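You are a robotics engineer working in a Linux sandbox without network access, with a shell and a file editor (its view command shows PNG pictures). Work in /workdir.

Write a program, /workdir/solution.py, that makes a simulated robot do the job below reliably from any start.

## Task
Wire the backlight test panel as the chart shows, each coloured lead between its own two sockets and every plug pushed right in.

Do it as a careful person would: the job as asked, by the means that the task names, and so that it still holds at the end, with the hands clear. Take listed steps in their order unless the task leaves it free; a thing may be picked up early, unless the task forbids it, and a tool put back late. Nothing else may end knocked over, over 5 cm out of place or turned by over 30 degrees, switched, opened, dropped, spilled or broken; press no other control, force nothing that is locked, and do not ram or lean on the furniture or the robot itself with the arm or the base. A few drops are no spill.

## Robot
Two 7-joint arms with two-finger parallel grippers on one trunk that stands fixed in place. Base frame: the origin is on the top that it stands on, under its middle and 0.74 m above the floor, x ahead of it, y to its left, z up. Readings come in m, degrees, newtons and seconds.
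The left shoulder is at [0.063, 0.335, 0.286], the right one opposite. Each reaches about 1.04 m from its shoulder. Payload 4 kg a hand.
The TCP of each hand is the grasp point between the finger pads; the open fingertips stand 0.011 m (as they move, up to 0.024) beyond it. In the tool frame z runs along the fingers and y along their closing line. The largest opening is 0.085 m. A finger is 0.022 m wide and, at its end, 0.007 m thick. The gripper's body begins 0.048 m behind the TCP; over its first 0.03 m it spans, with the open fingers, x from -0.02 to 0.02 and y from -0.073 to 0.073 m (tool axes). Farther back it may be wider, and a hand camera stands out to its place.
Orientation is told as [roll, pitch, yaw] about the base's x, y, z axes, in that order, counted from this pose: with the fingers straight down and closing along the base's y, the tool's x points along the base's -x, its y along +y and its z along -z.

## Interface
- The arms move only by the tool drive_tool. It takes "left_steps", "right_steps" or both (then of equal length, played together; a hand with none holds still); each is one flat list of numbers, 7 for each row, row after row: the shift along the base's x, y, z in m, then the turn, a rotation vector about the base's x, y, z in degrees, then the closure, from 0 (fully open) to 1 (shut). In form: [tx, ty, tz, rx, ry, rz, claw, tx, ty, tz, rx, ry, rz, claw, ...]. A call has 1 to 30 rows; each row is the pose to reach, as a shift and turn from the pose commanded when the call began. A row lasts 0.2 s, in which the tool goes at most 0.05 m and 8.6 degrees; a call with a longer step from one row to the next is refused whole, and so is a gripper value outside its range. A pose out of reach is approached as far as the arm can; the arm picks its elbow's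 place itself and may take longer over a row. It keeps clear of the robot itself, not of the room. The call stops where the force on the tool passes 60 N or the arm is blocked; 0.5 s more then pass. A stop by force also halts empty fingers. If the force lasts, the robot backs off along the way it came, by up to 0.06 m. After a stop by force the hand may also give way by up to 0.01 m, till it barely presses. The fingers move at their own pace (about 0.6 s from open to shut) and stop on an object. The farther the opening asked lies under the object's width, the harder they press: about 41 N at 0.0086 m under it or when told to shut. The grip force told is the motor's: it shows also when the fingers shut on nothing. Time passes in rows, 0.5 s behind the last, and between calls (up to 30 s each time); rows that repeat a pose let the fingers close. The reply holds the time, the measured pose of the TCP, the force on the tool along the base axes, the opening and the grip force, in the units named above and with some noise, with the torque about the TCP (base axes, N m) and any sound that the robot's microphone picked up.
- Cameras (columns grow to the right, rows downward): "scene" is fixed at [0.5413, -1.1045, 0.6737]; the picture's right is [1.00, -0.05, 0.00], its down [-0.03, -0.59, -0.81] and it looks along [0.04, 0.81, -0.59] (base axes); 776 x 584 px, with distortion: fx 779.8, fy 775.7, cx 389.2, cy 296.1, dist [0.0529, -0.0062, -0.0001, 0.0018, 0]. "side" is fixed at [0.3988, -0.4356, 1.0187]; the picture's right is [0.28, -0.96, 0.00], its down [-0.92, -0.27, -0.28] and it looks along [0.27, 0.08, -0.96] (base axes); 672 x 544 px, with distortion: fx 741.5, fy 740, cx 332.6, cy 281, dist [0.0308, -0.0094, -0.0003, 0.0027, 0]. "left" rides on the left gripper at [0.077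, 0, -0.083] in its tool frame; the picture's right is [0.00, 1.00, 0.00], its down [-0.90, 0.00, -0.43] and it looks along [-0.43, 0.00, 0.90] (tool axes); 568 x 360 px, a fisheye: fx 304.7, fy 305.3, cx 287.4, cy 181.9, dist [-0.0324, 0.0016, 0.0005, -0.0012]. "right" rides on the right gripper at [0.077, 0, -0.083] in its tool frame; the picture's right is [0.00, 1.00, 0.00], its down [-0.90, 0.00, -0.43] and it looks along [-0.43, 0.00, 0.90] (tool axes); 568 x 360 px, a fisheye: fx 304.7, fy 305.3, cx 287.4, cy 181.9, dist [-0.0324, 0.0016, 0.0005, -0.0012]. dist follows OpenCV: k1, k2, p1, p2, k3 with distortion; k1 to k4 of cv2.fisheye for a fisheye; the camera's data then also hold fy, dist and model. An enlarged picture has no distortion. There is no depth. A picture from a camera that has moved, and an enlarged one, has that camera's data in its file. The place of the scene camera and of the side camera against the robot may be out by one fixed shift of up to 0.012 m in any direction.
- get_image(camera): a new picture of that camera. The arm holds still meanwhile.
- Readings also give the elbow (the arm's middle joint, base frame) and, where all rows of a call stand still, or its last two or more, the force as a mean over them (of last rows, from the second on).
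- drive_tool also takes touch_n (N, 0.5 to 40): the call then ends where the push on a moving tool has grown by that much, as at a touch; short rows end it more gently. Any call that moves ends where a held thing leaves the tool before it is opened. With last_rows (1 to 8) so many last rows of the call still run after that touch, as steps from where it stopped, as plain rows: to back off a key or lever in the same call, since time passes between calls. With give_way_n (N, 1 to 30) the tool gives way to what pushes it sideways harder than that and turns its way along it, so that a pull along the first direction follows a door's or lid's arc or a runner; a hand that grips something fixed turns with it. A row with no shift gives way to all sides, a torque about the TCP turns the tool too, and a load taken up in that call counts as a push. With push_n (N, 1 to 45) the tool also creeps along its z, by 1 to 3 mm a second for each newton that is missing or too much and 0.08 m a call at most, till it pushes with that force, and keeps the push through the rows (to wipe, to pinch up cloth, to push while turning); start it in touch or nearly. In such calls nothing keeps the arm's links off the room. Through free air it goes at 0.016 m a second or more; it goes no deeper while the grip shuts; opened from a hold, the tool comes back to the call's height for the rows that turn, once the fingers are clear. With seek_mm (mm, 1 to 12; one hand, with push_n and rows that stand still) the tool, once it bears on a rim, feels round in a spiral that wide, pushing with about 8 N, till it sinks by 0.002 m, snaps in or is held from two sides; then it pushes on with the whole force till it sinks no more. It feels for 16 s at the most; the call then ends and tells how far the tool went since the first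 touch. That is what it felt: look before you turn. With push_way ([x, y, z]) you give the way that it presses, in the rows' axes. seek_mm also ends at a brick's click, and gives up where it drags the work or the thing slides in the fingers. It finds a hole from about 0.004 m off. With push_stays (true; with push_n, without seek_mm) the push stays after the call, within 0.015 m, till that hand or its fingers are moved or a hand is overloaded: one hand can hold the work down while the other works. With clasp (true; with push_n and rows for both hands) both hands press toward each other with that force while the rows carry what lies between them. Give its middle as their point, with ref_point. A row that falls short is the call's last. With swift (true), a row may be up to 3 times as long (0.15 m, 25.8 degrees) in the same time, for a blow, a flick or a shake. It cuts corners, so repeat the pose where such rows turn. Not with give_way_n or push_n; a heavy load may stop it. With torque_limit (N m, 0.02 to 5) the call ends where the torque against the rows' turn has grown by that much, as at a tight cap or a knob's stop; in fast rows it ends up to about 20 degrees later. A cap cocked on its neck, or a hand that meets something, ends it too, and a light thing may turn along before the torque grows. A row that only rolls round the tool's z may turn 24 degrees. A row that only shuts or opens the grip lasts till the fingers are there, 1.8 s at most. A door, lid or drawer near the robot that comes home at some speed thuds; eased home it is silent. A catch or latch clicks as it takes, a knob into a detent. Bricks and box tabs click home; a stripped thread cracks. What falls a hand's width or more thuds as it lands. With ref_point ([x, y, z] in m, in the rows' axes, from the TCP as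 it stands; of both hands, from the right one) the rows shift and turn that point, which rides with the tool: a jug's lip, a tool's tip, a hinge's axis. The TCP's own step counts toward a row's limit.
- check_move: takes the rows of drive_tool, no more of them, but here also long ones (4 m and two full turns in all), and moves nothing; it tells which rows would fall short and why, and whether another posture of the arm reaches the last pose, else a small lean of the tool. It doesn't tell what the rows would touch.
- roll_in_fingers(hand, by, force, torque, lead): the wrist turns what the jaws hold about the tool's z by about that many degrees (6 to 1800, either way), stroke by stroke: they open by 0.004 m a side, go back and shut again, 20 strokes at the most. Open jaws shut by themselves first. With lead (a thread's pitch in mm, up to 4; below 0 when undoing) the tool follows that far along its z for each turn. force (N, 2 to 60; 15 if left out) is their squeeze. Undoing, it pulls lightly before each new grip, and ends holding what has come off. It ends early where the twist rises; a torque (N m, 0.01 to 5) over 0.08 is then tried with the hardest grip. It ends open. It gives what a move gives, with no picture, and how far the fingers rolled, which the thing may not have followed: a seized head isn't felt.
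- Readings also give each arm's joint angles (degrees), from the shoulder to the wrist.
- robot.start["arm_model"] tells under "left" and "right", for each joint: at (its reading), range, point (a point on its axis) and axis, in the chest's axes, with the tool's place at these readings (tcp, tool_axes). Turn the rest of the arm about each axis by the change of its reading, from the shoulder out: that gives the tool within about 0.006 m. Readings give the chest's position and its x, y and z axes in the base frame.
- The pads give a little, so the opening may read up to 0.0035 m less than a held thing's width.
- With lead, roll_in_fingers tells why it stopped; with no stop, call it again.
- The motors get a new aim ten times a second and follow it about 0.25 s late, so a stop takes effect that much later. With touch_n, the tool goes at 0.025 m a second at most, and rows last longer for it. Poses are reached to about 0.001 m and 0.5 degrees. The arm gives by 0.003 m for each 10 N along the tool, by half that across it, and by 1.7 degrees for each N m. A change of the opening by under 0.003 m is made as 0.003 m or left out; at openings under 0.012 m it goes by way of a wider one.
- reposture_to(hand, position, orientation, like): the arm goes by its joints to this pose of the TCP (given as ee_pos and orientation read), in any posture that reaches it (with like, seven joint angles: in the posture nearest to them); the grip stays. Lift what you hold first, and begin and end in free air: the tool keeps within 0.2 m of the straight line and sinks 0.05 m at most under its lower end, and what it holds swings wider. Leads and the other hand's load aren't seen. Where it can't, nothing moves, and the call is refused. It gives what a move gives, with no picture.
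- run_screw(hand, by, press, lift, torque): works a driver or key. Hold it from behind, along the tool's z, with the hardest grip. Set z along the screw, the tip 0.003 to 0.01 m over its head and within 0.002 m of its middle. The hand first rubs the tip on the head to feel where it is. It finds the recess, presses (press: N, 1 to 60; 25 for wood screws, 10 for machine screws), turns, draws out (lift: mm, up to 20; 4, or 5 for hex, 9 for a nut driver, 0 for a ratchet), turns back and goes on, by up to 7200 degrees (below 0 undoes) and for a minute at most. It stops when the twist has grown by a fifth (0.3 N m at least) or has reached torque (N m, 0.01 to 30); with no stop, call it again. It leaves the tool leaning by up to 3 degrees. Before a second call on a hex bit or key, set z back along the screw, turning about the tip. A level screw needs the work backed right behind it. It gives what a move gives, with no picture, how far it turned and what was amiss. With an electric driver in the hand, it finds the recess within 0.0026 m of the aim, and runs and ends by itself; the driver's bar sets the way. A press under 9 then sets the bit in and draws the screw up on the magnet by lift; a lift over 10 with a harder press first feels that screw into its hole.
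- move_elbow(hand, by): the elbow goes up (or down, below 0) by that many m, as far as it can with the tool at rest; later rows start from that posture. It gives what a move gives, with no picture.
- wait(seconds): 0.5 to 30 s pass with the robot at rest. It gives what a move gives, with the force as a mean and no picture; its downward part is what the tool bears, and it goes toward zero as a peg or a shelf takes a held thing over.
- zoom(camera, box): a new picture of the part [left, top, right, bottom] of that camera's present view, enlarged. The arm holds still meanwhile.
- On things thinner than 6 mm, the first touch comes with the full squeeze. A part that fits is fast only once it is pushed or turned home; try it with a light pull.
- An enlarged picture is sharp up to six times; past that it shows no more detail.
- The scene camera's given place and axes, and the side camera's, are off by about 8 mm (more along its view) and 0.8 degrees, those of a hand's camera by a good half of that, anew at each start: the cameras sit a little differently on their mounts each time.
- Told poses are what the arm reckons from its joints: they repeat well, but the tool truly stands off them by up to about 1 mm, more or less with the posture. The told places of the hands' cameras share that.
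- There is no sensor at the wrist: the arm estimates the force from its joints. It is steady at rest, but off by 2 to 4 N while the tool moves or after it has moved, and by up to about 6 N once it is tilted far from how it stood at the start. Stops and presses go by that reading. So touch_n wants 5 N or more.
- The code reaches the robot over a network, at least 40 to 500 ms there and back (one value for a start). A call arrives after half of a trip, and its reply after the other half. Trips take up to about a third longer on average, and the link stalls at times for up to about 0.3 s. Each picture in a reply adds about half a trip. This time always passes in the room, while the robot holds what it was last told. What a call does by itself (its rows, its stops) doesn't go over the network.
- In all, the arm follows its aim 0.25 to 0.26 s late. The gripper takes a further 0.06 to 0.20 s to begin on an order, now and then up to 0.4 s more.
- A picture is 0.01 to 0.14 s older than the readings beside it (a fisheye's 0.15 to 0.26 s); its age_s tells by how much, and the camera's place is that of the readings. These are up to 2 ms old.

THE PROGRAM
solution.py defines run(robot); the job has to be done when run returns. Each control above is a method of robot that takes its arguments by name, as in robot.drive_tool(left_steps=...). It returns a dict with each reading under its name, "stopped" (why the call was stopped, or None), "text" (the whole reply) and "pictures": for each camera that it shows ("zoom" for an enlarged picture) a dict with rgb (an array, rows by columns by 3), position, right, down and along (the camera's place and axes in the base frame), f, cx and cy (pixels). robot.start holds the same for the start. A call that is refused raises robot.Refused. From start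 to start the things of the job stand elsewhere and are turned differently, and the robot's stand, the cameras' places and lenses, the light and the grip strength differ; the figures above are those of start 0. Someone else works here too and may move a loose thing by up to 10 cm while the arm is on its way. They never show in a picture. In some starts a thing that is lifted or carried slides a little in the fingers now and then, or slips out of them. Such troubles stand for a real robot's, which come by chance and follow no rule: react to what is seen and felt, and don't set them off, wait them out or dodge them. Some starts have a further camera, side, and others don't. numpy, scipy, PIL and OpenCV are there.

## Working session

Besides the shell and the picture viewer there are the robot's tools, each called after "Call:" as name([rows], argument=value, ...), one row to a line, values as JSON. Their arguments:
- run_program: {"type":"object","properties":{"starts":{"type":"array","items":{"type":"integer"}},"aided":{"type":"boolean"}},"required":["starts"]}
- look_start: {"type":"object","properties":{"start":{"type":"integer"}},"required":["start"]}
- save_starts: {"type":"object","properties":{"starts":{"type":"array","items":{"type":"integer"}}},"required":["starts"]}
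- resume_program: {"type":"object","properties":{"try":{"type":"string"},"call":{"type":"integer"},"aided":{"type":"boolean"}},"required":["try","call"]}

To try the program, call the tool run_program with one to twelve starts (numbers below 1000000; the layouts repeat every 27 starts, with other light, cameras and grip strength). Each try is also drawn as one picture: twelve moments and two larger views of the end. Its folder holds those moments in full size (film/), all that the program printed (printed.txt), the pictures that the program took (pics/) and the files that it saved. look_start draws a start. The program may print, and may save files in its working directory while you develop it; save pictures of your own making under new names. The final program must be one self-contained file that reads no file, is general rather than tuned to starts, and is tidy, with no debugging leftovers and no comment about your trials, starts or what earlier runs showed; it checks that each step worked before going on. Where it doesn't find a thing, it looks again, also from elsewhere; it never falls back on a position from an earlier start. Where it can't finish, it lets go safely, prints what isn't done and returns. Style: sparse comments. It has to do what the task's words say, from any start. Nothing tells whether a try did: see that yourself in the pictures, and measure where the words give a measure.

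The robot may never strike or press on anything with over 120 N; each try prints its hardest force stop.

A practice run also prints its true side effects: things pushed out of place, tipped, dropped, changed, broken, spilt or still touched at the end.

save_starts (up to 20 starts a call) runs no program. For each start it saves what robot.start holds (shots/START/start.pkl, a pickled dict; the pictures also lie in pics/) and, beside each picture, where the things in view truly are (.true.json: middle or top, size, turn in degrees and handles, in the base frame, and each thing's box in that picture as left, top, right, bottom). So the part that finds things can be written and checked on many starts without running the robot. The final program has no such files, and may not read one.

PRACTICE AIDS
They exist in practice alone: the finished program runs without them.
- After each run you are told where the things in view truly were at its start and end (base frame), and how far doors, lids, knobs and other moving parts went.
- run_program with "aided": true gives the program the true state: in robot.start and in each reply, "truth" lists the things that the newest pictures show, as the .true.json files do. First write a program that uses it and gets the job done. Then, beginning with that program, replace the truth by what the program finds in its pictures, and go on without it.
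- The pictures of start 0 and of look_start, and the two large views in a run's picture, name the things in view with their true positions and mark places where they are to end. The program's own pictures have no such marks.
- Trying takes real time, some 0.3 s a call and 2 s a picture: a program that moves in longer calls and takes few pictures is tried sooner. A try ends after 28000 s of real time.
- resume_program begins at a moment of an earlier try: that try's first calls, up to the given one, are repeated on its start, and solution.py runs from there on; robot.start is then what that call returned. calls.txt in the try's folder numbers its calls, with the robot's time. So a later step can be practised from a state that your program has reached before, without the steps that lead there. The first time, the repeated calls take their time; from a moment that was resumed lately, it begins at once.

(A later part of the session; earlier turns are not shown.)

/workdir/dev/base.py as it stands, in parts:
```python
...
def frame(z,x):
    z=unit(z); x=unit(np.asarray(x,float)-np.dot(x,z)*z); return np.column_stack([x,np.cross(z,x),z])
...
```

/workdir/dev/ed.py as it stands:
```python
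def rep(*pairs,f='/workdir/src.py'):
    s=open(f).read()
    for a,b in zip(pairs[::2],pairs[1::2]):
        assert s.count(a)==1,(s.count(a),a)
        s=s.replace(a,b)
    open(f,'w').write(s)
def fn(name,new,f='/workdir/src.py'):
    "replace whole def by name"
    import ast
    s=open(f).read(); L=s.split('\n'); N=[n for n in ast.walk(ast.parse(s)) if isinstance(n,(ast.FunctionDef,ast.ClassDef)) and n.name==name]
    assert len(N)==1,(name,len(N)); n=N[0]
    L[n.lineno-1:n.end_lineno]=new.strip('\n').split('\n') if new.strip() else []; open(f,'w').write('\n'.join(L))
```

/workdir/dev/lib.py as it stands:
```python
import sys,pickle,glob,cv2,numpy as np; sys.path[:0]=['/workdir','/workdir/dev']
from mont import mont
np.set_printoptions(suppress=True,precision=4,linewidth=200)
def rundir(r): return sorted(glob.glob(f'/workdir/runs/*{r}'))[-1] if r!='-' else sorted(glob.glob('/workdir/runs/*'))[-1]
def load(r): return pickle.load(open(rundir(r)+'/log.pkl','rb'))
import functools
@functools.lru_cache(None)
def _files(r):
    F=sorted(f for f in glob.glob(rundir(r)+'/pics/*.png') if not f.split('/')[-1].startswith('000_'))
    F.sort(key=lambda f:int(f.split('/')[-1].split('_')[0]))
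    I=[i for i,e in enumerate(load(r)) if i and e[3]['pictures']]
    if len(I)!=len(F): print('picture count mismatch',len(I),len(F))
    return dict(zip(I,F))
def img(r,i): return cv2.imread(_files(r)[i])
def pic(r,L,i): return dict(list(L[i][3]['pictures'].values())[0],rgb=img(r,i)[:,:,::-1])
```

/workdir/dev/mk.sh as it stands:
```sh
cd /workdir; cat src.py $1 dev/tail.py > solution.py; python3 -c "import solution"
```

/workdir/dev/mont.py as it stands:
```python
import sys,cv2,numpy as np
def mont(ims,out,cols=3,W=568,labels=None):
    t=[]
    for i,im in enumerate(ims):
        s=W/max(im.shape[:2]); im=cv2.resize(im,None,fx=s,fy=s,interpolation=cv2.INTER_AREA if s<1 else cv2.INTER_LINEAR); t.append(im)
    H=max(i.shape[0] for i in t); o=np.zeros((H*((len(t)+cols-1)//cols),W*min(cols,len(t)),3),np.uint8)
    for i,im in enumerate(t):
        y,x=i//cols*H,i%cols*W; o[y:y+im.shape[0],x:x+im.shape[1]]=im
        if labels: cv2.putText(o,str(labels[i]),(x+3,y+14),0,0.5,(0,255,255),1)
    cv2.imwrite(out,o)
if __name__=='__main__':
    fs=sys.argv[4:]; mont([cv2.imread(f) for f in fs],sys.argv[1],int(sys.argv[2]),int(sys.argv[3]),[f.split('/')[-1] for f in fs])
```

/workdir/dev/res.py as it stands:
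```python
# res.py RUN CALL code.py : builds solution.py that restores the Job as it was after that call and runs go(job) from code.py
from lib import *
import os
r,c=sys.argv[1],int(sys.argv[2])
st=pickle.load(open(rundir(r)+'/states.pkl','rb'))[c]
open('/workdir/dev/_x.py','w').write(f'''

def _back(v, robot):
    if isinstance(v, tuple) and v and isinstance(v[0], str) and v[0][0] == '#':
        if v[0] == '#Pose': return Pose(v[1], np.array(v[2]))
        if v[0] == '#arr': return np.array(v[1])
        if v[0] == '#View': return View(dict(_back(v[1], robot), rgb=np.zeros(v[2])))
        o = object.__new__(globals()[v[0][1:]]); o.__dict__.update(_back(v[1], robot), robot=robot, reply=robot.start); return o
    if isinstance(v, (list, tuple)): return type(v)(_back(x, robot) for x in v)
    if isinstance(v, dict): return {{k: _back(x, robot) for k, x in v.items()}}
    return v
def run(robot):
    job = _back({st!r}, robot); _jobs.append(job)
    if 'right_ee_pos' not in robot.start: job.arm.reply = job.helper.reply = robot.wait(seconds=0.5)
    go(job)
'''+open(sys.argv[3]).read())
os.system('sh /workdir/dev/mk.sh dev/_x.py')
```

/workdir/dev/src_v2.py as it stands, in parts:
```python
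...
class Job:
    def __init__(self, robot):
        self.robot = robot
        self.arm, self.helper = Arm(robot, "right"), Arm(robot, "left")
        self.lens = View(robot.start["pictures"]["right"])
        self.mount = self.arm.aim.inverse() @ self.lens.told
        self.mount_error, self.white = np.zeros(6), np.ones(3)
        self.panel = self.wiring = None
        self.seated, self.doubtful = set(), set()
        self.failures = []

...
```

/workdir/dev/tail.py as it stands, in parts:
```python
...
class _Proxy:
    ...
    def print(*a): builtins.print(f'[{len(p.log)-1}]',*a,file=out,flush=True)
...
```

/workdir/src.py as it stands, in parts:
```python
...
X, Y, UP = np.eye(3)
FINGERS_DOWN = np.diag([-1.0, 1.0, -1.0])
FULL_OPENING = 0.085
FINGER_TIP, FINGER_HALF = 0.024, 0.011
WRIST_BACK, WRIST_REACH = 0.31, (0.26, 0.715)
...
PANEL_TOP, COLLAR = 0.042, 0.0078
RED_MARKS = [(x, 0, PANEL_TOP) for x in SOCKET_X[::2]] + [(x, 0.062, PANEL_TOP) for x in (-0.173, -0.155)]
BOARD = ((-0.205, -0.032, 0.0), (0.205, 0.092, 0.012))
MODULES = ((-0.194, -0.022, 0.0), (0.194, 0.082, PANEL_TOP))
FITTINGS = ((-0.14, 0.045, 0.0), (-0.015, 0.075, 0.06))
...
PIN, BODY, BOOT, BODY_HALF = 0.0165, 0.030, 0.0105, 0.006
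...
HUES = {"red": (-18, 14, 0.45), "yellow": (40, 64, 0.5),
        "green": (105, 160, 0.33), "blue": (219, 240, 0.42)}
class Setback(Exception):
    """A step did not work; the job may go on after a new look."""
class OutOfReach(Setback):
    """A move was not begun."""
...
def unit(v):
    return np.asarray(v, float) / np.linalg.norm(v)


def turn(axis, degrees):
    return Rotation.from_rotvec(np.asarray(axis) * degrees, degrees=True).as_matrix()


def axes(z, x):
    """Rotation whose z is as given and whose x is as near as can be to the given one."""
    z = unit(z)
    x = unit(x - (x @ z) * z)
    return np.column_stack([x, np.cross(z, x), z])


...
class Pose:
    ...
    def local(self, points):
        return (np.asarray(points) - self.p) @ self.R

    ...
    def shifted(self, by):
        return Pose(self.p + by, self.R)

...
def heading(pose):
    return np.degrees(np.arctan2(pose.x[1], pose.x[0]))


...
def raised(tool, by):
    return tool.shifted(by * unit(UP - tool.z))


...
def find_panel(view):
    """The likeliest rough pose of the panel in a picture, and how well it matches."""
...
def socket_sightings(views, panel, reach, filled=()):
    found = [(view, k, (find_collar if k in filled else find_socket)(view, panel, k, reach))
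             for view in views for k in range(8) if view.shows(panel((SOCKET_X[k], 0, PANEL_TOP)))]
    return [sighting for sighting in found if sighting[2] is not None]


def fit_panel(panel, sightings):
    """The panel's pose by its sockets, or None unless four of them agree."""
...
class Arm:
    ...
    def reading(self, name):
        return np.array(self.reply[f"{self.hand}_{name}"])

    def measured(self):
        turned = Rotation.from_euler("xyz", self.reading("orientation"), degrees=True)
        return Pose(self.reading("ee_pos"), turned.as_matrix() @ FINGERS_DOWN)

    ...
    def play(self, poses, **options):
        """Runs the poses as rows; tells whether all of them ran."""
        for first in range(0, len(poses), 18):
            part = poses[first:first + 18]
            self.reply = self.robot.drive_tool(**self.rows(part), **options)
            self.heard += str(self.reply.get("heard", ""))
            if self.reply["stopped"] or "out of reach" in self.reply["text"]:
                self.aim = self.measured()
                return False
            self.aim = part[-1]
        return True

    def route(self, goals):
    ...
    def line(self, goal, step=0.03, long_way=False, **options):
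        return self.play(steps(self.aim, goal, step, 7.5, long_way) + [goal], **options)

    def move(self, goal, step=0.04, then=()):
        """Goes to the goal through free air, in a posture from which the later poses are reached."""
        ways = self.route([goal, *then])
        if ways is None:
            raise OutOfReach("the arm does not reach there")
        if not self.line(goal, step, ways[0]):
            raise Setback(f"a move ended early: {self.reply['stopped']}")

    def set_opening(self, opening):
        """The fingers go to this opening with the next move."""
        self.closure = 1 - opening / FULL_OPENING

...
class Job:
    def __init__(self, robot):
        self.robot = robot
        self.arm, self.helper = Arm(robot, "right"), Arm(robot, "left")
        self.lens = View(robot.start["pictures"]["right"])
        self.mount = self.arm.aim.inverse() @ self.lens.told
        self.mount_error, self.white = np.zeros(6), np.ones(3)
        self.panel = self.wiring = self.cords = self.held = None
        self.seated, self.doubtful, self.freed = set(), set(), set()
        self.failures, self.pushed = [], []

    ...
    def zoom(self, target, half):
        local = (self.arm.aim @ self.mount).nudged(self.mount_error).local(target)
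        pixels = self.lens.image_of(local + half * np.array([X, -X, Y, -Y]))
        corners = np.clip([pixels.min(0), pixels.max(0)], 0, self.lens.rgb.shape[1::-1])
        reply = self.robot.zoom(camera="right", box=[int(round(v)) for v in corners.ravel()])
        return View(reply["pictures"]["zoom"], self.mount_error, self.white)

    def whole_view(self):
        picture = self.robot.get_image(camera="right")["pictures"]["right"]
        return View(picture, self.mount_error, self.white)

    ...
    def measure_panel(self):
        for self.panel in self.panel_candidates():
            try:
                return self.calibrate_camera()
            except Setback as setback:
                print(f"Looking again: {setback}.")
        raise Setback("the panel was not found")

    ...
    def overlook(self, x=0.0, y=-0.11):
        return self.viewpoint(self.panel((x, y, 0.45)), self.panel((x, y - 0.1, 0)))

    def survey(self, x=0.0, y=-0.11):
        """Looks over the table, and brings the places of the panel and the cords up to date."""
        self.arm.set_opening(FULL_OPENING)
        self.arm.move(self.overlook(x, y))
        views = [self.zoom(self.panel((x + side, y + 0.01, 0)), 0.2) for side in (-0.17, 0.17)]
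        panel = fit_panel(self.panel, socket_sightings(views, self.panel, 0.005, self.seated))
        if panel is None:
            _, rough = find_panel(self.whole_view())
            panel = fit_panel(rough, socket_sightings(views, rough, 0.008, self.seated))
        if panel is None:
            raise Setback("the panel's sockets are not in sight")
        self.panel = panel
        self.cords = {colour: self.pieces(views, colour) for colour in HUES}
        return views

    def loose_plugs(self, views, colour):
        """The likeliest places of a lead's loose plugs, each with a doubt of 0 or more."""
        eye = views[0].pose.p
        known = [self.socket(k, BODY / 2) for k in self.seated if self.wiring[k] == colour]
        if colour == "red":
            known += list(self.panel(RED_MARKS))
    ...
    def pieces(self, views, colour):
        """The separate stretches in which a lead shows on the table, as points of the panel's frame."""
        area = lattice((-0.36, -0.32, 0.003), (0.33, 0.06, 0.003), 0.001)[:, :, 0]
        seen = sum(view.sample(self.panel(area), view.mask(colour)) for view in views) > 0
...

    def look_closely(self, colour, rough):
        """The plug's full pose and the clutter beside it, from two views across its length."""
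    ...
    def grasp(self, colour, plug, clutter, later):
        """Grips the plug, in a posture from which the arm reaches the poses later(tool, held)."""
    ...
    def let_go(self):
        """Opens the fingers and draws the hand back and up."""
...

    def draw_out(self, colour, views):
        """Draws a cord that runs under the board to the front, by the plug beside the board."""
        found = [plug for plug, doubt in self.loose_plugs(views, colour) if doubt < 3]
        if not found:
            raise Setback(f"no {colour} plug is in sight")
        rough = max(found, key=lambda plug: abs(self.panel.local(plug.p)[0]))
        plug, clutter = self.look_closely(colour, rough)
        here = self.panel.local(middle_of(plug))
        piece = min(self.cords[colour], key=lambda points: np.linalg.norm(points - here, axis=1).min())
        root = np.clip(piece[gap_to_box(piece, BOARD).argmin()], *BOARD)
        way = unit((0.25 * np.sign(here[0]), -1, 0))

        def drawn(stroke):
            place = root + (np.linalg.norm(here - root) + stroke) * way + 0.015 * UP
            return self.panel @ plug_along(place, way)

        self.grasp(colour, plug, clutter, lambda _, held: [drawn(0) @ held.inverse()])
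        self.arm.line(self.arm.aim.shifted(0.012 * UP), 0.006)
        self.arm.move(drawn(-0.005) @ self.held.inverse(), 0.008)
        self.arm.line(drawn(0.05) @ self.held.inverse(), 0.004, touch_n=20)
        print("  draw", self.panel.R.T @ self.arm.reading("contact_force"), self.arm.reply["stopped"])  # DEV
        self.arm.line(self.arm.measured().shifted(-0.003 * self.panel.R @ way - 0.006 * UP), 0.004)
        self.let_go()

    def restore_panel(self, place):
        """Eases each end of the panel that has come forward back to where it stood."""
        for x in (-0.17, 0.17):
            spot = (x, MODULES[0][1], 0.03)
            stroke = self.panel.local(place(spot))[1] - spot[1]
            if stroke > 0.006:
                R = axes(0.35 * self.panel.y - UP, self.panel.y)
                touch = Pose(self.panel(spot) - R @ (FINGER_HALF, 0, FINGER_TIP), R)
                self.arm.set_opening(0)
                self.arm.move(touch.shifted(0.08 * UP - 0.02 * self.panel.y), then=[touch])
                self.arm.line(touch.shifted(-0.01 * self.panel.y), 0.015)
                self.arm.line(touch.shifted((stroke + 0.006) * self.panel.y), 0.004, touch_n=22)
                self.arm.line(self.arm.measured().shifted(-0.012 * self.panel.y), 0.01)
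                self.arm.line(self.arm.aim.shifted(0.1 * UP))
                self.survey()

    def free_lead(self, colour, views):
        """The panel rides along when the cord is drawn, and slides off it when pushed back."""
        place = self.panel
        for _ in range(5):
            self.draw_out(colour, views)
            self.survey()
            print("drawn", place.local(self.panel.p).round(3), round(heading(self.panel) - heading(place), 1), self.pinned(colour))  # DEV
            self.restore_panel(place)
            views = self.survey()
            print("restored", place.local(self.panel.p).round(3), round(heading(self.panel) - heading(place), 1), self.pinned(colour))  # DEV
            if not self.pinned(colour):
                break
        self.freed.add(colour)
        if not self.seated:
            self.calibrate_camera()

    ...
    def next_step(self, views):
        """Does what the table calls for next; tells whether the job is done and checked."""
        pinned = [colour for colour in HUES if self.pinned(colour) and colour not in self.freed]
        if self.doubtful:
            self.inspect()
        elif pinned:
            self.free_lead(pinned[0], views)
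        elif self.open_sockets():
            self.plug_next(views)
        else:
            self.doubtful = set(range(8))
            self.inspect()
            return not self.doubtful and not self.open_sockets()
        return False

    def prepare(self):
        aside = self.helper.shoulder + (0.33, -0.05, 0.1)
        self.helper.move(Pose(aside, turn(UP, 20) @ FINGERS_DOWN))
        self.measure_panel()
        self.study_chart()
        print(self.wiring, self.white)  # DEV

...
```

```bash
cd /workdir/dev && cat ../runs/018_start6/out.txt;  python mont.py ../out/a.jpg 2 568 $(ls ../runs/018_start6/pics/*zoom.png | tail -2)
```

```text
[2] 1 [-35.2  51.1 -41.7  87.7   8.5  34.4 -34.5]
[3] [-0.2 -0.5  4.5]
[4]    T backlight [-0. 30. 28.] -38.0 0 [0.0, 0.057]
[5] -5 2 [ 0.3 -5.3  1.5] [-1.  -1.   3.7]
[6] -5 0 [ 0.4 -5.5 -0.6] [-0.5  0.2  3.3]
[7] -5 -1 [ 0.5 -5.6 -0.8] [-1.5  0.6  4.9]
[8] -5 -2 [ 0.5 -5.6 -1.5] [-1.6 -0.4  6.2]
[9] 1 -1 [ 0.3  0.4 -0.9] [ 0.2 -1.7  4.1]
[10] 5 0 [ 0.2  1.2 -1. ] [-1.2 -6.9  3.8]
[11] 8 0 [ 0.3  1.5 -1.2] [ -2.6 -10.    5.2]
[12]    T backlight [ 1. 30. 28.] -39.0 0 [0.0, 0.057]
[13] 9 4 [ 0.4  1.5 -0.6] [ -0.9 -10.8  -0.3]
[14]    T backlight [ 1. 30. 28.] -39.0 0 [0.0, 0.057]
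[15] 9 8 [0.6 1.9 2. ] [-2.  -9.6 -4.5]
[16]    T backlight [ 1. 30. 28.] -39.0 0 [0.0, 0.057]
[17] 9 12 [0.5 2.2 5.9] [ -1.4 -10.1  -4.1]
[18]    T backlight [ 1. 30. 28.] -39.0 0 [0.0, 0.057]
[19] 9 16 [0.4 2.1 9.8] [ -1.8 -10.   -5.6]
[20]    T backlight [ 1. 30. 28.] -39.0 0 [0.0, 0.057]
[21] 12 18 [ 0.3  2.2 10.5] [ -1.5 -12.4  -7.8]
[22]    T backlight [ 1. 30. 28.] -39.0 0 [0.0, 0.057]
[23] 18 18 [ 1.1 14.8 17.9] [-0.2 -5.6  3.3]
[24]    T backlight [ 0. 34. 28.] -39.0 0 [0.0, 0.057]
[25] 25 18 [ 1.2 15.6 16.8] [ -3.2 -16.2   6. ]
[26]    T backlight [-0. 35. 28.] -39.0 0 [0.0, 0.056]
[27] 30 18 [ 1.3 18.3 16.7] [ -2.  -18.3   4.8]
[28]    T backlight [ 0. 38. 28.] -39.0 0 [0.0, 0.057]
[31] [-2.   1.5  6.1]
[32]    T backlight [ 1. 37. 28.] -39.0 0 [0.0, 0.057]
```

View /workdir/out/a.jpg

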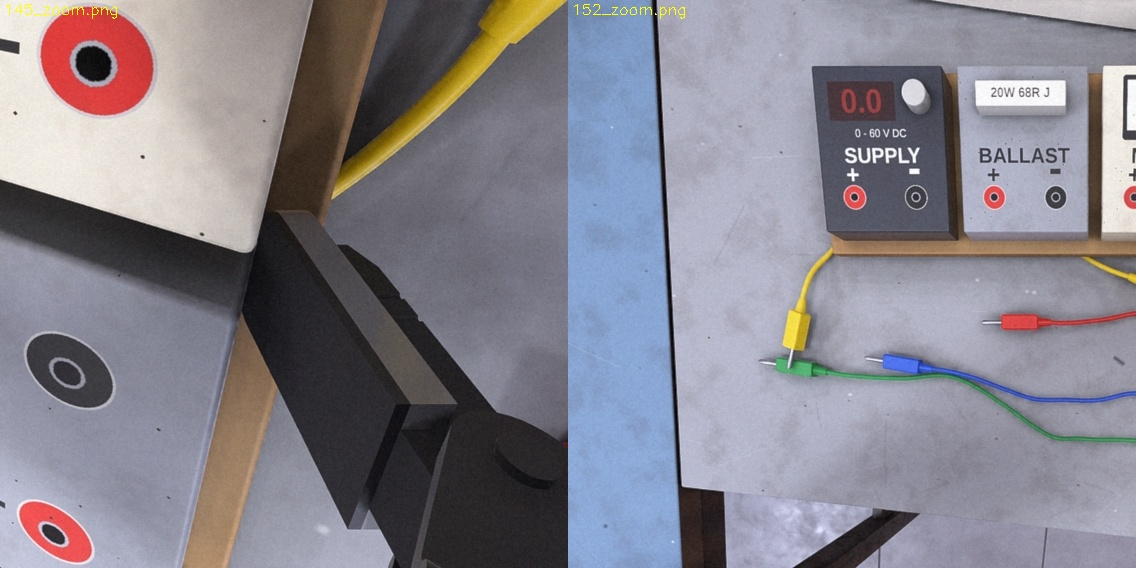

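```bash
cd /workdir/dev && cat > g3.py <<'E'
def go(job):
    arm, P = job.arm, job.panel
    def F(): return (P.R.T @ arm.reading("contact_force")).round(1), (P.R.T @ arm.reading("ft_torque")).round(2), arm.reading("opening")
    def truth(r):
        for t in r.get("truth", []):
            if "panel" in t["name"]: print("   T", t["name"][:9], (1000 * P.local(t["centre"])).round(), t["yaw"], t["tilt"], t["foot_top_z"])
    arm.set_opening(FULL_OPENING)
    for lean in (20,):
        R = axes(turn(P.x, lean) @ -UP, P.x)
        side = -np.sign(R[2, 1])
        tip = R @ (0, side * 0.0425, 0.011)
        # the upper finger must clear the modules: stand at the panel's gap-free left, off the board first
        free = Pose(P((-0.1, -0.14, 0.007 * np.sin(np.radians(lean)))) - tip, R)
    lean = 28
    R = axes(turn(P.x, lean) @ -UP, P.x)
    tip = R @ (0, side * 0.0425, 0.011)
    touch = Pose(P((-0.012, -0.032, 0.007 * np.sin(np.radians(lean)))) - tip, R)
    arm.move(touch.shifted(0.08 * UP - 0.006 * P.y), then=[touch])
    arm.line(touch.shifted(0.004 * UP - 0.005 * P.y), 0.015)
    for y, z in ((-5, 2), (-5, -1), (-5, -3), (-5, -6), (-5, -3), (2, -3), (6, -3), (9, -3), (10, 0), (10, 3), (10, 6), (10, 9), (10, 12)):
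        arm.line(touch.shifted((y * P.y + z * UP) / 1000), 0.002)
        m = arm.measured()
        print(y, z, (1000 * P.local(m((0, side * 0.0425, 0.011)))).round(1), *F())
        if (y, z) in ((-5, -6), (9, -3), (10, 6), (10, 12)):
            job.zoom(P((-0.002, -0.032, 0.008)), 0.02)
    truth(job.robot.get_image(camera="scene"))
E
python res.py 015_start6 97 g3.py
```

```text
(no output)
```

Call:
resume_program(try="015_start6", call=97, aided=true)

```text
start 6: the program ran to its end; ended at 123 s after 21 calls; force stops 0; side effects: tl panel is still touched; picture: runs/019_start6/film.png
truly, at the start (base frame, m): red patch lead middle [0.722, -0.446, 0.003]; red banana plug middle [0.582, -0.336, 0.006], turned 109.0 degrees; red banana plug middle [0.862, -0.557, 0.006], turned 121.0 degrees; yellow patch lead middle [0.603, -0.234, 0.003]; yellow banana plug middle [0.517, -0.077, 0.006], turned 119.0 degrees; yellow banana plug middle [0.69, -0.39, 0.006], turned 111.0 degrees; green patch lead middle [0.529, -0.382, 0.003]; green banana plug middle [0.419, -0.241, 0.006], turned 90.0 degrees; green banana plug middle [0.639, -0.522, 0.006], turned 83.0 degrees; blue patch lead middle [0.605, -0.432, 0.003]; blue banana plug middle [0.484, -0.3, 0.006], turned -148.0 degrees; blue banana plug middle [0.728, -0.561, 0.006], turned 145.0 degrees
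truly, at the end (base frame, m): red patch lead middle [0.722, -0.446, 0.003]; red banana plug middle [0.582, -0.336, 0.006], turned 126.0 degrees; red banana plug middle [0.862, -0.557, 0.006], turned 133.0 degrees; yellow patch lead middle [0.583, -0.258, 0.003]; yellow banana plug middle [0.429, -0.235, 0.014], turned -63.0 degrees; yellow banana plug middle [0.691, -0.388, 0.007], turned 125.0 degrees; green patch lead middle [0.528, -0.382, 0.003]; green banana plug middle [0.413, -0.247, 0.006], turned 35.0 degrees; green banana plug middle [0.639, -0.522, 0.006], turned 85.0 degrees; blue patch lead middle [0.605, -0.432, 0.003]; blue banana plug middle [0.484, -0.3, 0.006], turned 140.0 degrees; blue banana plug middle [0.728, -0.561, 0.006], turned 145.0 degrees; backlight test panel middle [0.698, -0.293, 0.028], turned -39.0 degrees; wiring chart middle [0.835, -0.147, 0.133], turned -46.0 degrees; green lithium cell middle [0.937, -0.623, 0.038], turned -33.0 degrees; green lithium cell middle [0.906, -0.654, 0.038], turned -70.0 degrees
```

```bash
cd /workdir/dev && R=$(ls -d ../runs/* | tail -1); echo $R; cat $R/out.txt;  python mont.py ../out/a.jpg 4 450 $(ls $R/pics/*zoom.png | tail -4)
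```

```text
../runs/019_start6
[4] -5 2 [-12.5 -36.8   5.1] [-0.6  0.3  3. ] [-0.27 -0.29  0.15] 0.0853
[5] -5 -1 [-12.4 -36.8   2.9] [-0.3  0.3  5.2] [-0.43 -0.02  0.2 ] 0.0853
[6] -5 -3 [-12.4 -37.8   1.5] [-1.5 -0.7  8.6] [-0.76  0.09  0.21] 0.0856
[7] -5 -6 [-12.2 -37.6   1.2] [-1.7 -1.4 11.3] [-0.7   0.1   0.26] 0.0861
[9] -5 -3 [-12.2 -37.5   1.3] [-0.9 -0.6  8.5] [-0.7   0.08  0.26] 0.0861
[10] 2 -3 [-10.9 -32.1   1.8] [-0.5 -4.6  6.4] [-0.29 -0.15  0.2 ] 0.0856
[11] 6 -3 [-10.7 -31.3   2.5] [-1.6 -7.7  7.9] [-0.57 -0.1   0.16] 0.0856
[12] 9 -3 [-10.6 -31.2   2.6] [ -2.8 -13.3   9.3] [-0.52 -0.12  0.19] 0.0856
[14] 10 0 [-10.6 -31.2   2.6] [ -1.2 -13.2   4.6] [-0.47 -0.14  0.24] 0.0856
[15] 10 3 [-10.6 -31.1   2.7] [  0.2 -12.1  -0.2] [-0.4  -0.17  0.23] 0.0856
[16] 10 6 [-11.  -30.7   3.9] [  1.8 -10.4  -3.4] [-0.02 -0.1   0.04] 0.0856
[18] 10 9 [-11.6 -31.1   6.3] [ -1.1 -10.1  -4.4] [-0.24 -0.13 -0.06] 0.0856
[19] 10 12 [-11.6 -30.8   9. ] [ 0.7 -9.5 -4.2] [-0.35  0.09  0.16] 0.0856
[21]    T backlight [ 1. 30. 28.] -39.0 0 [0.0, 0.057]
```

View /workdir/out/a.jpg

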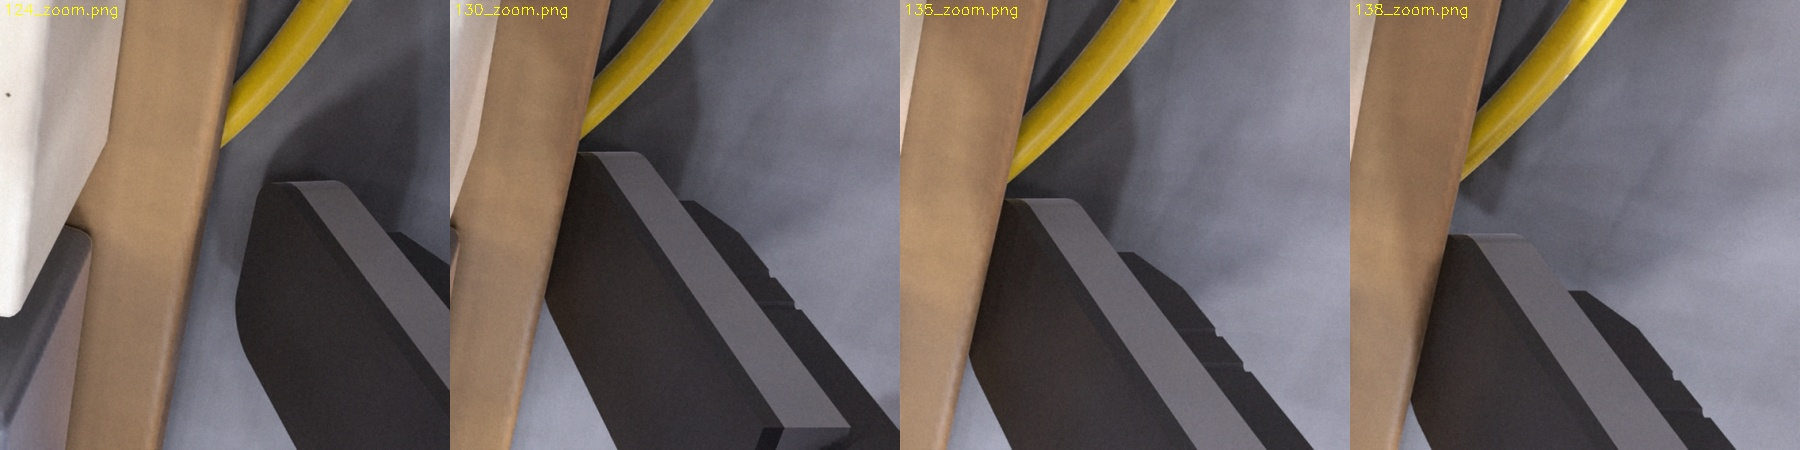

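```bash
cd /workdir/dev && cp ../src.py src_v3.py && cat ed.py && python - <<'E'
from ed import *
rep('(0.205, 0.092, 0.012))','(0.205, 0.092, 0.016))')
rep('MODULES = ((-0.194','FRONT_FOOT = np.array([0.185, -0.012, 0.0])\nMODULES = ((-0.194')
fn('survey','''    def survey(self, x=0.0, y=-0.11):
        """Looks over the table, and brings the places of the panel and the cords up to date."""
        self.arm.set_opening(FULL_OPENING)
        self.arm.move(self.overlook(x, y))
        views = [self.zoom(self.panel((x + side, y + 0.01, 0)), 0.2) for side in (-0.17, 0.17)]
        panel = fit_panel(self.panel, socket_sightings(views, self.panel, 0.005, self.seated))
        self.panel = panel or self.find_panel_again()
        self.cords = {colour: self.pieces(views, colour) for colour in HUES}
        return views

    def find_panel_again(self):
        self.arm.move(self.overlook(0, -0.01))
        _, rough = find_panel(self.whole_view())
        if np.linalg.norm(rough.p - self.panel.p) < 0.15:
            views = [self.zoom(rough((x, 0, PANEL_TOP)), 0.12) for x in (-0.1, 0.1)]
            panel = fit_panel(rough, socket_sightings(views, rough, 0.008, self.seated))
            if panel:
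                return panel
        raise Setback("the panel's sockets are not in sight")
''')
fn('draw_out','''    def draw_out(self, colour, views, stroke):
        """Draws a cord that runs under the board to the front, by the plug beside the board."""
        found = [plug for plug, doubt in self.loose_plugs(views, colour) if doubt < 3]
        if not found:
            raise Setback(f"no {colour} plug is in sight")
        rough = max(found, key=lambda plug: abs(self.panel.local(plug.p)[0]))
        plug, clutter = self.look_closely(colour, rough)
        boot = self.panel.local(plug(-UP * (BODY + BOOT))) * (1, 1, 0)
        foot = FRONT_FOOT * (np.sign(boot[0]), 1, 1)
        way = unit((0.3 * np.sign(boot[0]), -1, 0))
        taut = self.panel.R @ (foot + np.linalg.norm(boot - foot) * way - boot) + 0.014 * UP
        pull = self.panel.R @ way
        self.grasp(colour, plug, clutter, lambda tool, _: [tool.shifted(taut + stroke * pull)])
        tool = self.arm.aim
        self.arm.line(tool.shifted(0.008 * UP), 0.004)
        self.arm.line(tool.shifted(taut), 0.005, touch_n=20)
        self.arm.line(tool.shifted(taut + stroke * pull), 0.004, touch_n=20)
        print("  draw", self.panel.R.T @ self.arm.reading("contact_force"), self.arm.reply["stopped"])  # DEV
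        self.arm.line(self.arm.measured().shifted(-0.004 * pull - 0.008 * UP), 0.004)
        self.let_go()
''')
fn('restore_panel','''    def reach_end(self, arm, end, place):
        """Sets one finger's pad beside an end of the panel; gives the tool in the panel's frame."""
        arm.set_opening(FULL_OPENING)
        for lean, splay in ((45, 20), (45, 35), (55, 16), (30, 35), (62, 14)):
            R = turn(X, lean) @ turn(Y, end * splay) @ axes(-UP, Y)
            pad = R @ (0, end * FULL_OPENING / 2, OPEN_FINGER_TIP)
            tool = Pose((end * MODULES[1][0], -0.01, 0.03) - pad, R)
            beside = self.panel @ tool.shifted(0.008 * end * X)
            with suppress(OutOfReach):
                arm.move(raised(beside, 0.09), then=[beside, place @ tool])
                arm.line(beside, 0.015)
                return tool
        raise OutOfReach("an end of the panel is out of reach")

    def restore_panel(self, place):
        """Raises the panel's front between both hands and sets it back in its place."""
        ends = {self.arm: 1, self.helper: -1}
        tools = {arm: self.reach_end(arm, end, place) for arm, end in ends.items()}
        for panel, squeeze, lift in ((self.panel, 0.016, 0), (self.panel, 0.016, 0.02), (place, 0.016, 0.02),
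                                     (place, 0.016, 0), (place, -0.008, 0)):
            self.move_both({arm: panel @ tools[arm].shifted((-end * squeeze, 0, lift))
                            for arm, end in ends.items()})
            print("  both", *[((1000 * self.panel.R.T @ (a.measured().p - a.aim.p)).round(1), (self.panel.R.T @ a.reading("contact_force")).round()) for a in ends])  # DEV
        self.panel = place
        for arm in ends:
            arm.line(raised(arm.aim, 0.1), 0.02)
        self.park_helper()

    def move_both(self, goals):
        rows = {}
        for arm, goal in goals.items():
            change = Rotation.from_matrix(goal.R @ arm.aim.R.T).as_rotvec(degrees=True)
            rows |= arm.rows([Pose(arm.aim.p + t * (goal.p - arm.aim.p), turn(change, t) @ arm.aim.R)
                              for t in np.linspace(0.1, 1, 10)])
        reply = self.robot.drive_tool(**rows)
        for arm, goal in goals.items():
            arm.note(reply, goal)
''')
fn('free_lead','''    def free_lead(self, colour, views):
        """The panel's end comes along when the cord is drawn, and is then lifted back over it."""
        def advance():
            feet = FRONT_FOOT * [(1, 1, 1), (-1, 1, 1)]
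            return np.max((self.place(feet) - self.panel(feet)) @ self.panel.y)

        self.place = self.place or self.panel
        print("free", round(advance(), 3), self.pinned(colour))  # DEV
        if self.pinned(colour) and advance() < 0.04:
            self.draw_out(colour, views, 0.055 - advance())
        else:
            if advance() > 0.008:
                self.restore_panel(self.place)
            self.place = None
''')
rep('''            self.reply = self.robot.drive_tool(**self.rows(part), **options)
            self.heard += str(self.reply.get("heard", ""))
            if self.reply["stopped"] or "out of reach" in self.reply["text"]:
                self.aim = self.measured()
                return False
            self.aim = part[-1]
        return True
''','''            if not self.note(self.robot.drive_tool(**self.rows(part), **options), part[-1]):
                return False
        return True

    def note(self, reply, goal):
        self.reply = reply
        self.heard += str(reply.get("heard", ""))
        arrived = not reply["stopped"] and "out of reach" not in reply["text"]
        self.aim = goal if arrived else self.measured()
        return arrived
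''')
rep('FINGER_TIP, FINGER_HALF = 0.024, 0.011','FINGER_TIP, OPEN_FINGER_TIP, FINGER_HALF = 0.024, 0.011, 0.011')
rep('''        aside = self.helper.shoulder + (0.33, -0.05, 0.1)
        self.helper.move(Pose(aside, turn(UP, 20) @ FINGERS_DOWN))
        self.measure_panel()''','''        self.park_helper()
        self.measure_panel()''')
rep('''    def prepare(self):''','''    def park_helper(self):
        aside = self.helper.shoulder + (0.33, -0.05, 0.1)
        self.helper.move(Pose(aside, turn(UP, 20) @ FINGERS_DOWN))

    def prepare(self):''')
rep('self.panel = self.wiring = self.cords = self.held = None','self.panel = self.place = self.wiring = self.cords = self.held = None')
rep('self.seated, self.doubtful, self.freed = set(), set(), set()','self.seated, self.doubtful = set(), set()')
rep('self.failures, self.pushed = [], []','self.failures, self.pushed, self.drawn = [], [], []')
rep('''        pinned = [colour for colour in HUES if self.pinned(colour) and colour not in self.freed]
''','''        pinned = [colour for colour in HUES if self.pinned(colour) and self.drawn.count(colour) < 5]
''')
rep('''        elif pinned:
            self.free_lead(pinned[0], views)''','''        elif pinned or self.place:
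            self.free_lead(pinned, views)''')
rep('def free_lead(self, colour, views):','def free_lead(self, pinned, views):')
rep('''self.pinned(colour))  # DEV
        if self.pinned(colour) and advance() < 0.04:
            self.draw_out(colour, views, 0.055 - advance())''','''pinned)  # DEV
        if pinned and advance() < 0.04:
            self.drawn.append(pinned[0])
            self.draw_out(pinned[0], views, 0.055 - advance())''')
E
cat > x1.py <<'E'


def run(robot):
    job = Job(robot)
    job.prepare()
    for _ in range(7):
        views = job.survey()
        pinned = [c for c in HUES if job.pinned(c)]
        if not pinned and not job.place: break
        job.free_lead(pinned, views)
    print("panel", job.panel.p, heading(job.panel))
E
cd .. && python -c "
from src import *
R=turn(X,45)@turn(Y,20)@axes(-UP,Y); print(R.round(2))" && sh dev/mk.sh dev/x1.py
```

```text
def rep(*pairs,f='/workdir/src.py'):
    s=open(f).read()
    for a,b in zip(pairs[::2],pairs[1::2]):
        assert s.count(a)==1,(s.count(a),a)
        s=s.replace(a,b)
    open(f,'w').write(s)
def fn(name,new,f='/workdir/src.py'):
    "replace whole def by name"
    import ast
    s=open(f).read(); L=s.split('\n'); N=[n for n in ast.walk(ast.parse(s)) if isinstance(n,(ast.FunctionDef,ast.ClassDef)) and n.name==name]
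    assert len(N)==1,(name,len(N)); n=N[0]
    L[n.lineno-1:n.end_lineno]=new.strip('\n').split('\n') if new.strip() else []; open(f,'w').write('\n'.join(L))
[[ 0.    0.94 -0.34]
 [ 0.71  0.24  0.66]
 [ 0.71 -0.24 -0.66]]
```

Call:
run_program(starts=[1,6,7,24], aided=true)

```text
start 1: the program ran to its end; ended at 121 s after 97 calls; force stops 0; side effects: none; picture: runs/020_start1/film.png
truly, at the start (base frame, m): red patch lead middle [0.693, -0.445, 0.003]; red banana plug middle [0.566, -0.319, 0.006], turned 119.0 degrees; red banana plug middle [0.82, -0.57, 0.006], turned 126.0 degrees; yellow patch lead middle [0.609, -0.27, 0.003]; yellow banana plug middle [0.503, -0.127, 0.008], turned 127.0 degrees; yellow banana plug middle [0.714, -0.414, 0.006], turned 120.0 degrees; green patch lead middle [0.611, -0.483, 0.003]; green banana plug middle [0.478, -0.364, 0.006], turned 115.0 degrees; green banana plug middle [0.744, -0.602, 0.006], turned 142.0 degrees; blue patch lead middle [0.587, -0.417, 0.003]; blue banana plug middle [0.511, -0.255, 0.006], turned 133.0 degrees; blue banana plug middle [0.662, -0.579, 0.006], turned -66.0 degrees
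truly, at the end (base frame, m): red patch lead middle [0.693, -0.445, 0.003]; red banana plug middle [0.566, -0.319, 0.006], turned 119.0 degrees; red banana plug middle [0.82, -0.57, 0.006], turned 126.0 degrees; yellow patch lead middle [0.589, -0.299, 0.003]; yellow banana plug middle [0.457, -0.19, 0.008], turned 15.0 degrees; yellow banana plug middle [0.72, -0.419, 0.006], turned -141.0 degrees; green patch lead middle [0.611, -0.483, 0.003]; green banana plug middle [0.478, -0.364, 0.006], turned 115.0 degrees; green banana plug middle [0.744, -0.602, 0.006], turned 142.0 degrees; blue patch lead middle [0.587, -0.417, 0.003]; blue banana plug middle [0.511, -0.255, 0.006], turned 133.0 degrees; blue banana plug middle [0.662, -0.579, 0.006], turned -66.0 degrees; backlight test panel middle [0.714, -0.292, 0.028], turned -41.0 degrees; wiring chart middle [0.837, -0.153, 0.133], turned -45.0 degrees

start 6: the program ran to its end; ended at 68 s after 73 calls; force stops 0; side effects: none; picture: runs/020_start6/film.png
truly, at the start (base frame, m): red patch lead middle [0.722, -0.446, 0.003]; red banana plug middle [0.582, -0.336, 0.006], turned 109.0 degrees; red banana plug middle [0.862, -0.557, 0.006], turned 121.0 degrees; yellow patch lead middle [0.603, -0.234, 0.003]; yellow banana plug middle [0.517, -0.077, 0.006], turned 119.0 degrees; yellow banana plug middle [0.69, -0.39, 0.006], turned 111.0 degrees; green patch lead middle [0.529, -0.382, 0.003]; green banana plug middle [0.419, -0.241, 0.006], turned 90.0 degrees; green banana plug middle [0.639, -0.522, 0.006], turned 83.0 degrees; blue patch lead middle [0.605, -0.432, 0.003]; blue banana plug middle [0.484, -0.3, 0.006], turned -148.0 degrees; blue banana plug middle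 [0.728, -0.561, 0.006], turned 145.0 degrees
truly, at the end (base frame, m): red patch lead middle [0.722, -0.446, 0.003]; red banana plug middle [0.582, -0.336, 0.006], turned 126.0 degrees; red banana plug middle [0.862, -0.557, 0.006], turned 133.0 degrees; yellow patch lead middle [0.576, -0.271, 0.003]; yellow banana plug middle [0.434, -0.209, 0.008], turned 23.0 degrees; yellow banana plug middle [0.694, -0.392, 0.008], turned 135.0 degrees; green patch lead middle [0.529, -0.382, 0.003]; green banana plug middle [0.419, -0.241, 0.006], turned 90.0 degrees; green banana plug middle [0.639, -0.522, 0.006], turned 83.0 degrees; blue patch lead middle [0.605, -0.432, 0.003]; blue banana plug middle [0.484, -0.3, 0.006], turned -148.0 degrees; blue banana plug middle [0.728, -0.561, 0.006], turned 145.0 degrees; backlight test panel middle [0.69, -0.3, 0.028], turned -36.0 degrees; wiring chart middle [0.835, -0.147, 0.133], turned -46.0 degrees
EXC

start 7: the program ran to its end; ended at 161 s after 116 calls; force stops 0; side effects: none; picture: runs/020_start7/film.png
truly, at the start (base frame, m): red patch lead middle [0.595, -0.433, 0.003]; red banana plug middle [0.463, -0.312, 0.006], turned 123.0 degrees; red banana plug middle [0.726, -0.554, 0.006], turned 129.0 degrees; yellow patch lead middle [0.741, -0.381, 0.002]; yellow banana plug middle [0.584, -0.295, 0.006], turned 129.0 degrees; yellow banana plug middle [0.897, -0.467, 0.007], turned 152.0 degrees; green patch lead middle [0.5, -0.433, 0.003]; green banana plug middle [0.376, -0.304, 0.006], turned 120.0 degrees; green banana plug middle [0.624, -0.561, 0.006], turned 116.0 degrees; blue patch lead middle [0.565, -0.306, 0.003]; blue banana plug middle [0.438, -0.182, 0.006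], turned 159.0 degrees; blue banana plug middle [0.692, -0.431, 0.006], turned 169.0 degrees
truly, at the end (base frame, m): red patch lead middle [0.595, -0.433, 0.003]; red banana plug middle [0.463, -0.312, 0.006], turned 123.0 degrees; red banana plug middle [0.726, -0.554, 0.006], turned -150.0 degrees; yellow patch lead middle [0.7, -0.431, 0.003]; yellow banana plug middle [0.589, -0.296, 0.006], turned 65.0 degrees; yellow banana plug middle [0.767, -0.578, 0.008], turned -32.0 degrees; green patch lead middle [0.5, -0.433, 0.003]; green banana plug middle [0.376, -0.304, 0.006], turned 120.0 degrees; green banana plug middle [0.624, -0.561, 0.006], turned 116.0 degrees; blue patch lead middle [0.565, -0.306, 0.003]; blue banana plug middle [0.438, -0.182, 0.006], turned 159.0 degrees; blue banana plug middle [0.692, -0.431, 0.006], turned 169.0 degrees; backlight test panel middle [0.713, -0.283, 0.028], turned -48.0 degrees

start 24: the program ran to its end; ended at 156 s after 117 calls; force stops 0; side effects: none; picture: runs/020_start24/film.png
truly, at the start (base frame, m): red patch lead middle [0.501, -0.333, 0.004]; red banana plug middle [0.388, -0.195, 0.006], turned -165.0 degrees; red banana plug middle [0.611, -0.474, 0.006], turned 80.0 degrees; yellow patch lead middle [0.765, -0.389, 0.003]; yellow banana plug middle [0.607, -0.305, 0.006], turned -179.0 degrees; yellow banana plug middle [0.923, -0.472, 0.006], turned 154.0 degrees; green patch lead middle [0.644, -0.487, 0.005]; green banana plug middle [0.477, -0.476, 0.006], turned 45.0 degrees; green banana plug middle [0.802, -0.565, 0.006], turned -145.0 degrees; blue patch lead middle [0.547, -0.386, 0.003]; blue banana plug middle [0.387, -0.307, 0.006], turned 168.0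 degrees; blue banana plug middle [0.707, -0.465, 0.006], turned 165.0 degrees
truly, at the end (base frame, m): red patch lead middle [0.501, -0.333, 0.004]; red banana plug middle [0.388, -0.195, 0.006], turned -165.0 degrees; red banana plug middle [0.611, -0.474, 0.006], turned 75.0 degrees; yellow patch lead middle [0.692, -0.455, 0.003]; yellow banana plug middle [0.603, -0.307, 0.006], turned 83.0 degrees; yellow banana plug middle [0.742, -0.596, 0.007], turned -107.0 degrees; green patch lead middle [0.646, -0.484, 0.006]; green banana plug middle [0.477, -0.476, 0.006], turned 45.0 degrees; green banana plug middle [0.804, -0.562, 0.006], turned 174.0 degrees; blue patch lead middle [0.547, -0.386, 0.003]; blue banana plug middle [0.387, -0.307, 0.006], turned 168.0 degrees; blue banana plug middle [0.707, -0.465, 0.006], turned 109.0 degrees; backlight test panel middle [0.705, -0.286, 0.028], turned -48.0 degrees
```

```bash
cd /workdir/dev; for s in 1 6 7 24; do echo == $s; cat ../runs/020_start$s/out.txt | cut -c1-220 | sed 's/array//g'; done; python - <<'E'
from lib import *
ims=[];lab=[]
for s,o in ((1,0),(6,0),(7,1),(24,1)):
    r=f'020_start{s}'; L=load(r)
    I=[i+o for i,(n,t,k,q) in enumerate(L) if i and n=='zoom' and t.endswith('survey') and L[i-1][0]!='zoom']
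    for i in (I+[None]*5)[:5]: ims.append(img(r,i) if i else np.zeros((9,9,3),np.uint8)); lab.append(f'{s}:{i}')
mont(ims,'/workdir/out/a.jpg',5,340,lab)
E
```

```text
== 1
[18]   calib 25 [ -0.4444   1.2445 -12.6051  -4.572   12.8501  -8.6651] [ 0.6968 -0.2934  0.    ] -44.86789943053142 0.4135237337163221
[24]   calib 37 [  0.857    0.8586 -12.5527  -5.7356   9.0577 -10.3895] [ 0.6967 -0.2933  0.    ] -44.84963209128333 0.2808622802563061
[30] ['red', 'blue', 'red', 'yellow', 'green', 'blue', 'yellow', 'green'] [1.0096 1.     1.0751]
[34] free 0.0 ['yellow']
[44]   pre 1.0 [-0.7  0.4 -0.4] 0.028
[49]   draw [ 0.5643 -0.8495 -1.2   ] None
[62] free 0.043 []
[79]   both (([14.8, -3.8,  1.5]), ([23.,  5., -6.])) (([-15.8,   1.6,  -2. ]), ([-35.,   0.,   6.]))
[80]   both (([14.8, -8.8, -3.5]), ([ 23.,  -1., -12.])) (([-15.8,   1. , -22.1]), ([-27.,  -2.,  -1.]))
[81]   both (([ 0.5, -0.5,  1.7]), ([ 0., -2.,  0.])) (([-2.4, -1. , -1.9]), ([-7., -2., -1.]))
[82]   both (([ 5.1,  1.8, 18.8]), ([-2., -1., 20.])) (([-3.5,  0.9,  0.1]), ([-11.,  -1.,   4.]))
[83]   both (([-3.9,  8.6, 16.2]), ([-11.,   3.,  19.])) (([ 0. , -0.1,  0.8]), ([-2., -0., -0.]))
[97] panel [ 0.6948 -0.3147  0.    ] -41.23277475025968
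== 6
[18]   calib 25 [-2.9917  0.0425  7.5101  6.1125 -5.6161  5.6516] [ 0.688  -0.2962  0.    ] -45.2698953578855 0.2758568187460612
[24]   calib 37 [-2.3718  0.6415  7.1311  8.0392 -7.6971  5.0674] [ 0.688  -0.2961  0.    ] -45.29911330201544 0.3695881988728014
[30] ['red', 'blue', 'red', 'yellow', 'green', 'blue', 'yellow', 'green'] [1.0009 1.     1.0938]
[34] free 0.0 ['yellow']
[44]   pre 1.0 [-1.6  0.7  1.4] 0.028
[50]   draw [ 6.6142  9.7802 -3.8   ] None
[63] free 0.062 ['yellow']
[73] Traceback (most recent call last):
  File "solution.py", line 1238, in run
    try: _run(p)
         ~~~~^^^
  File "solution.py", line 1202, in run
    job.free_lead(pinned, views)
    ~~~~~~~~~~~~~^^^^^^^^^^^^^^^
  File "solution.py", line 1004, in free_lead
    self.restore_panel(self.place)
    ~~~~~~~~~~~~~~~~~~^^^^^^^^^^^^
  File "solution.py", line 970, in restore_panel
    tools = {arm: self.reach_end(arm, end, place) for arm, end in ends.items()}
                  ~~~~~~~~~~~~~~^^^^^^^^^^^^^^^^^
  File "solution.py", line 965, in reach_end
    raise OutOfReach("an end of the panel is out of reach")
<run_path>.OutOfReach: an end of the panel is out of reach

== 7
[18]   calib 25 [-4.6805  3.176  -1.4609  1.0306  2.8131 -3.6373] [ 0.6963 -0.2929  0.    ] -44.982240386397486 0.22933985287158112
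[24]   calib 37 [-4.7367  3.5608 -1.4956  2.2727  2.9594 -3.4853] [ 0.6963 -0.2929  0.    ] -44.99574683439236 0.18367771228437646
[30] ['red', 'blue', 'red', 'yellow', 'green', 'blue', 'yellow', 'green'] [1.0065 1.     1.0729]
[34] free 0.0 ['yellow']
[44]   pre 1.0 [ 0.1 -1.3 -0.8] 0.028
[49]   draw [-5.5708  5.1784 -4.    ] None
[62] free 0.055 ['yellow']
[71]   both (([15.5, -2. ,  0.6]), ([19.,  7., -2.])) (([-14.3,   1.4,  -2.1]), ([-29.,  -5.,   9.]))
[72]   both (([15.1, -5.2, -3.4]), ([21.,  3., -7.])) (([-14.9,   3.6, -13.1]), ([-25.,  -3.,  -7.]))
[73]   both (([19.4, -8.9, -2.2]), ([24., -0., -6.])) (([-12. ,  -0.3, -11.4]), ([-23.,  -6.,  -5.]))
[74]   both (([19.4, -5.5, 10.2]), ([19., -2.,  9.])) (([-11. ,  -1. ,   3.1]), ([-26.,  -6.,  13.]))
[75]   both (([-1.3, -0.6, -0.4]), ([ 0., -0., -0.])) (([ 0., -0.,  0.]), ([-1.,  0.,  2.]))
[89] free 0.0 ['yellow']
[99]   pre 1.0 [ 0.3 -0.  -0.6] 0.028
[104]   draw [ 1.8429 -0.0605 -0.5   ] None
[112] free 0.0 []
[116] panel [ 0.6914 -0.3022  0.    ] -47.59586467483226
== 24
[18]   calib 25 [-1.8769 -0.881  -5.3138 -6.2713  3.0651  1.1331] [ 0.6905 -0.2942  0.    ] -44.64572207775664 0.33647369556416373
[24]   calib 37 [-2.1105 -1.1765 -5.2009 -7.2306  3.7856  1.271 ] [ 0.6904 -0.2942  0.    ] -44.62915871594886 0.2648778677420244
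[30] ['red', 'blue', 'red', 'yellow', 'green', 'blue', 'yellow', 'green'] [0.9414 1.     1.0931]
[34] free 0.0 ['yellow']
[44]   pre 1.0 [ 0.6 -0.3 -0.2] 0.028
[50]   draw [-4.9574  7.8889 -1.6   ] None
[63] free 0.061 ['yellow']
[72]   both (([15.4, -2.9,  0. ]), ([22.,  7., -4.])) (([-14.8,   1.8,  -2.7]), ([-28.,  -4.,   5.]))
[73]   both (([15.2, -5.7, -3.6]), ([21.,  3., -9.])) (([-15.2,   4.3, -12.8]), ([-26.,  -0.,  -9.]))
[74]   both (([19. , -9.2, -3.3]), ([23.,  1., -7.])) (([-12.9,  -1. , -12.4]), ([-23.,  -4.,  -6.]))
[75]   both (([19.4, -6.4,  9.8]), ([18., -1.,  8.])) (([-11.8,  -1.9,   2.8]), ([-28.,  -7.,  13.]))
[76]   both (([-0.2, -0.4,  0. ]), ([-1., -0.,  1.])) (([-0.3,  0. , -0.4]), ([1., 0., 0.]))
[90] free 0.0 ['yellow']
[100]   pre 1.0 [ 0.3  0.6 -0.7] 0.017
[105]   draw [-0.1244  1.0557  0.1   ] None
[113] free 0.001 []
[117] panel [ 0.6823 -0.3061  0.    ] -47.95469369848059
```

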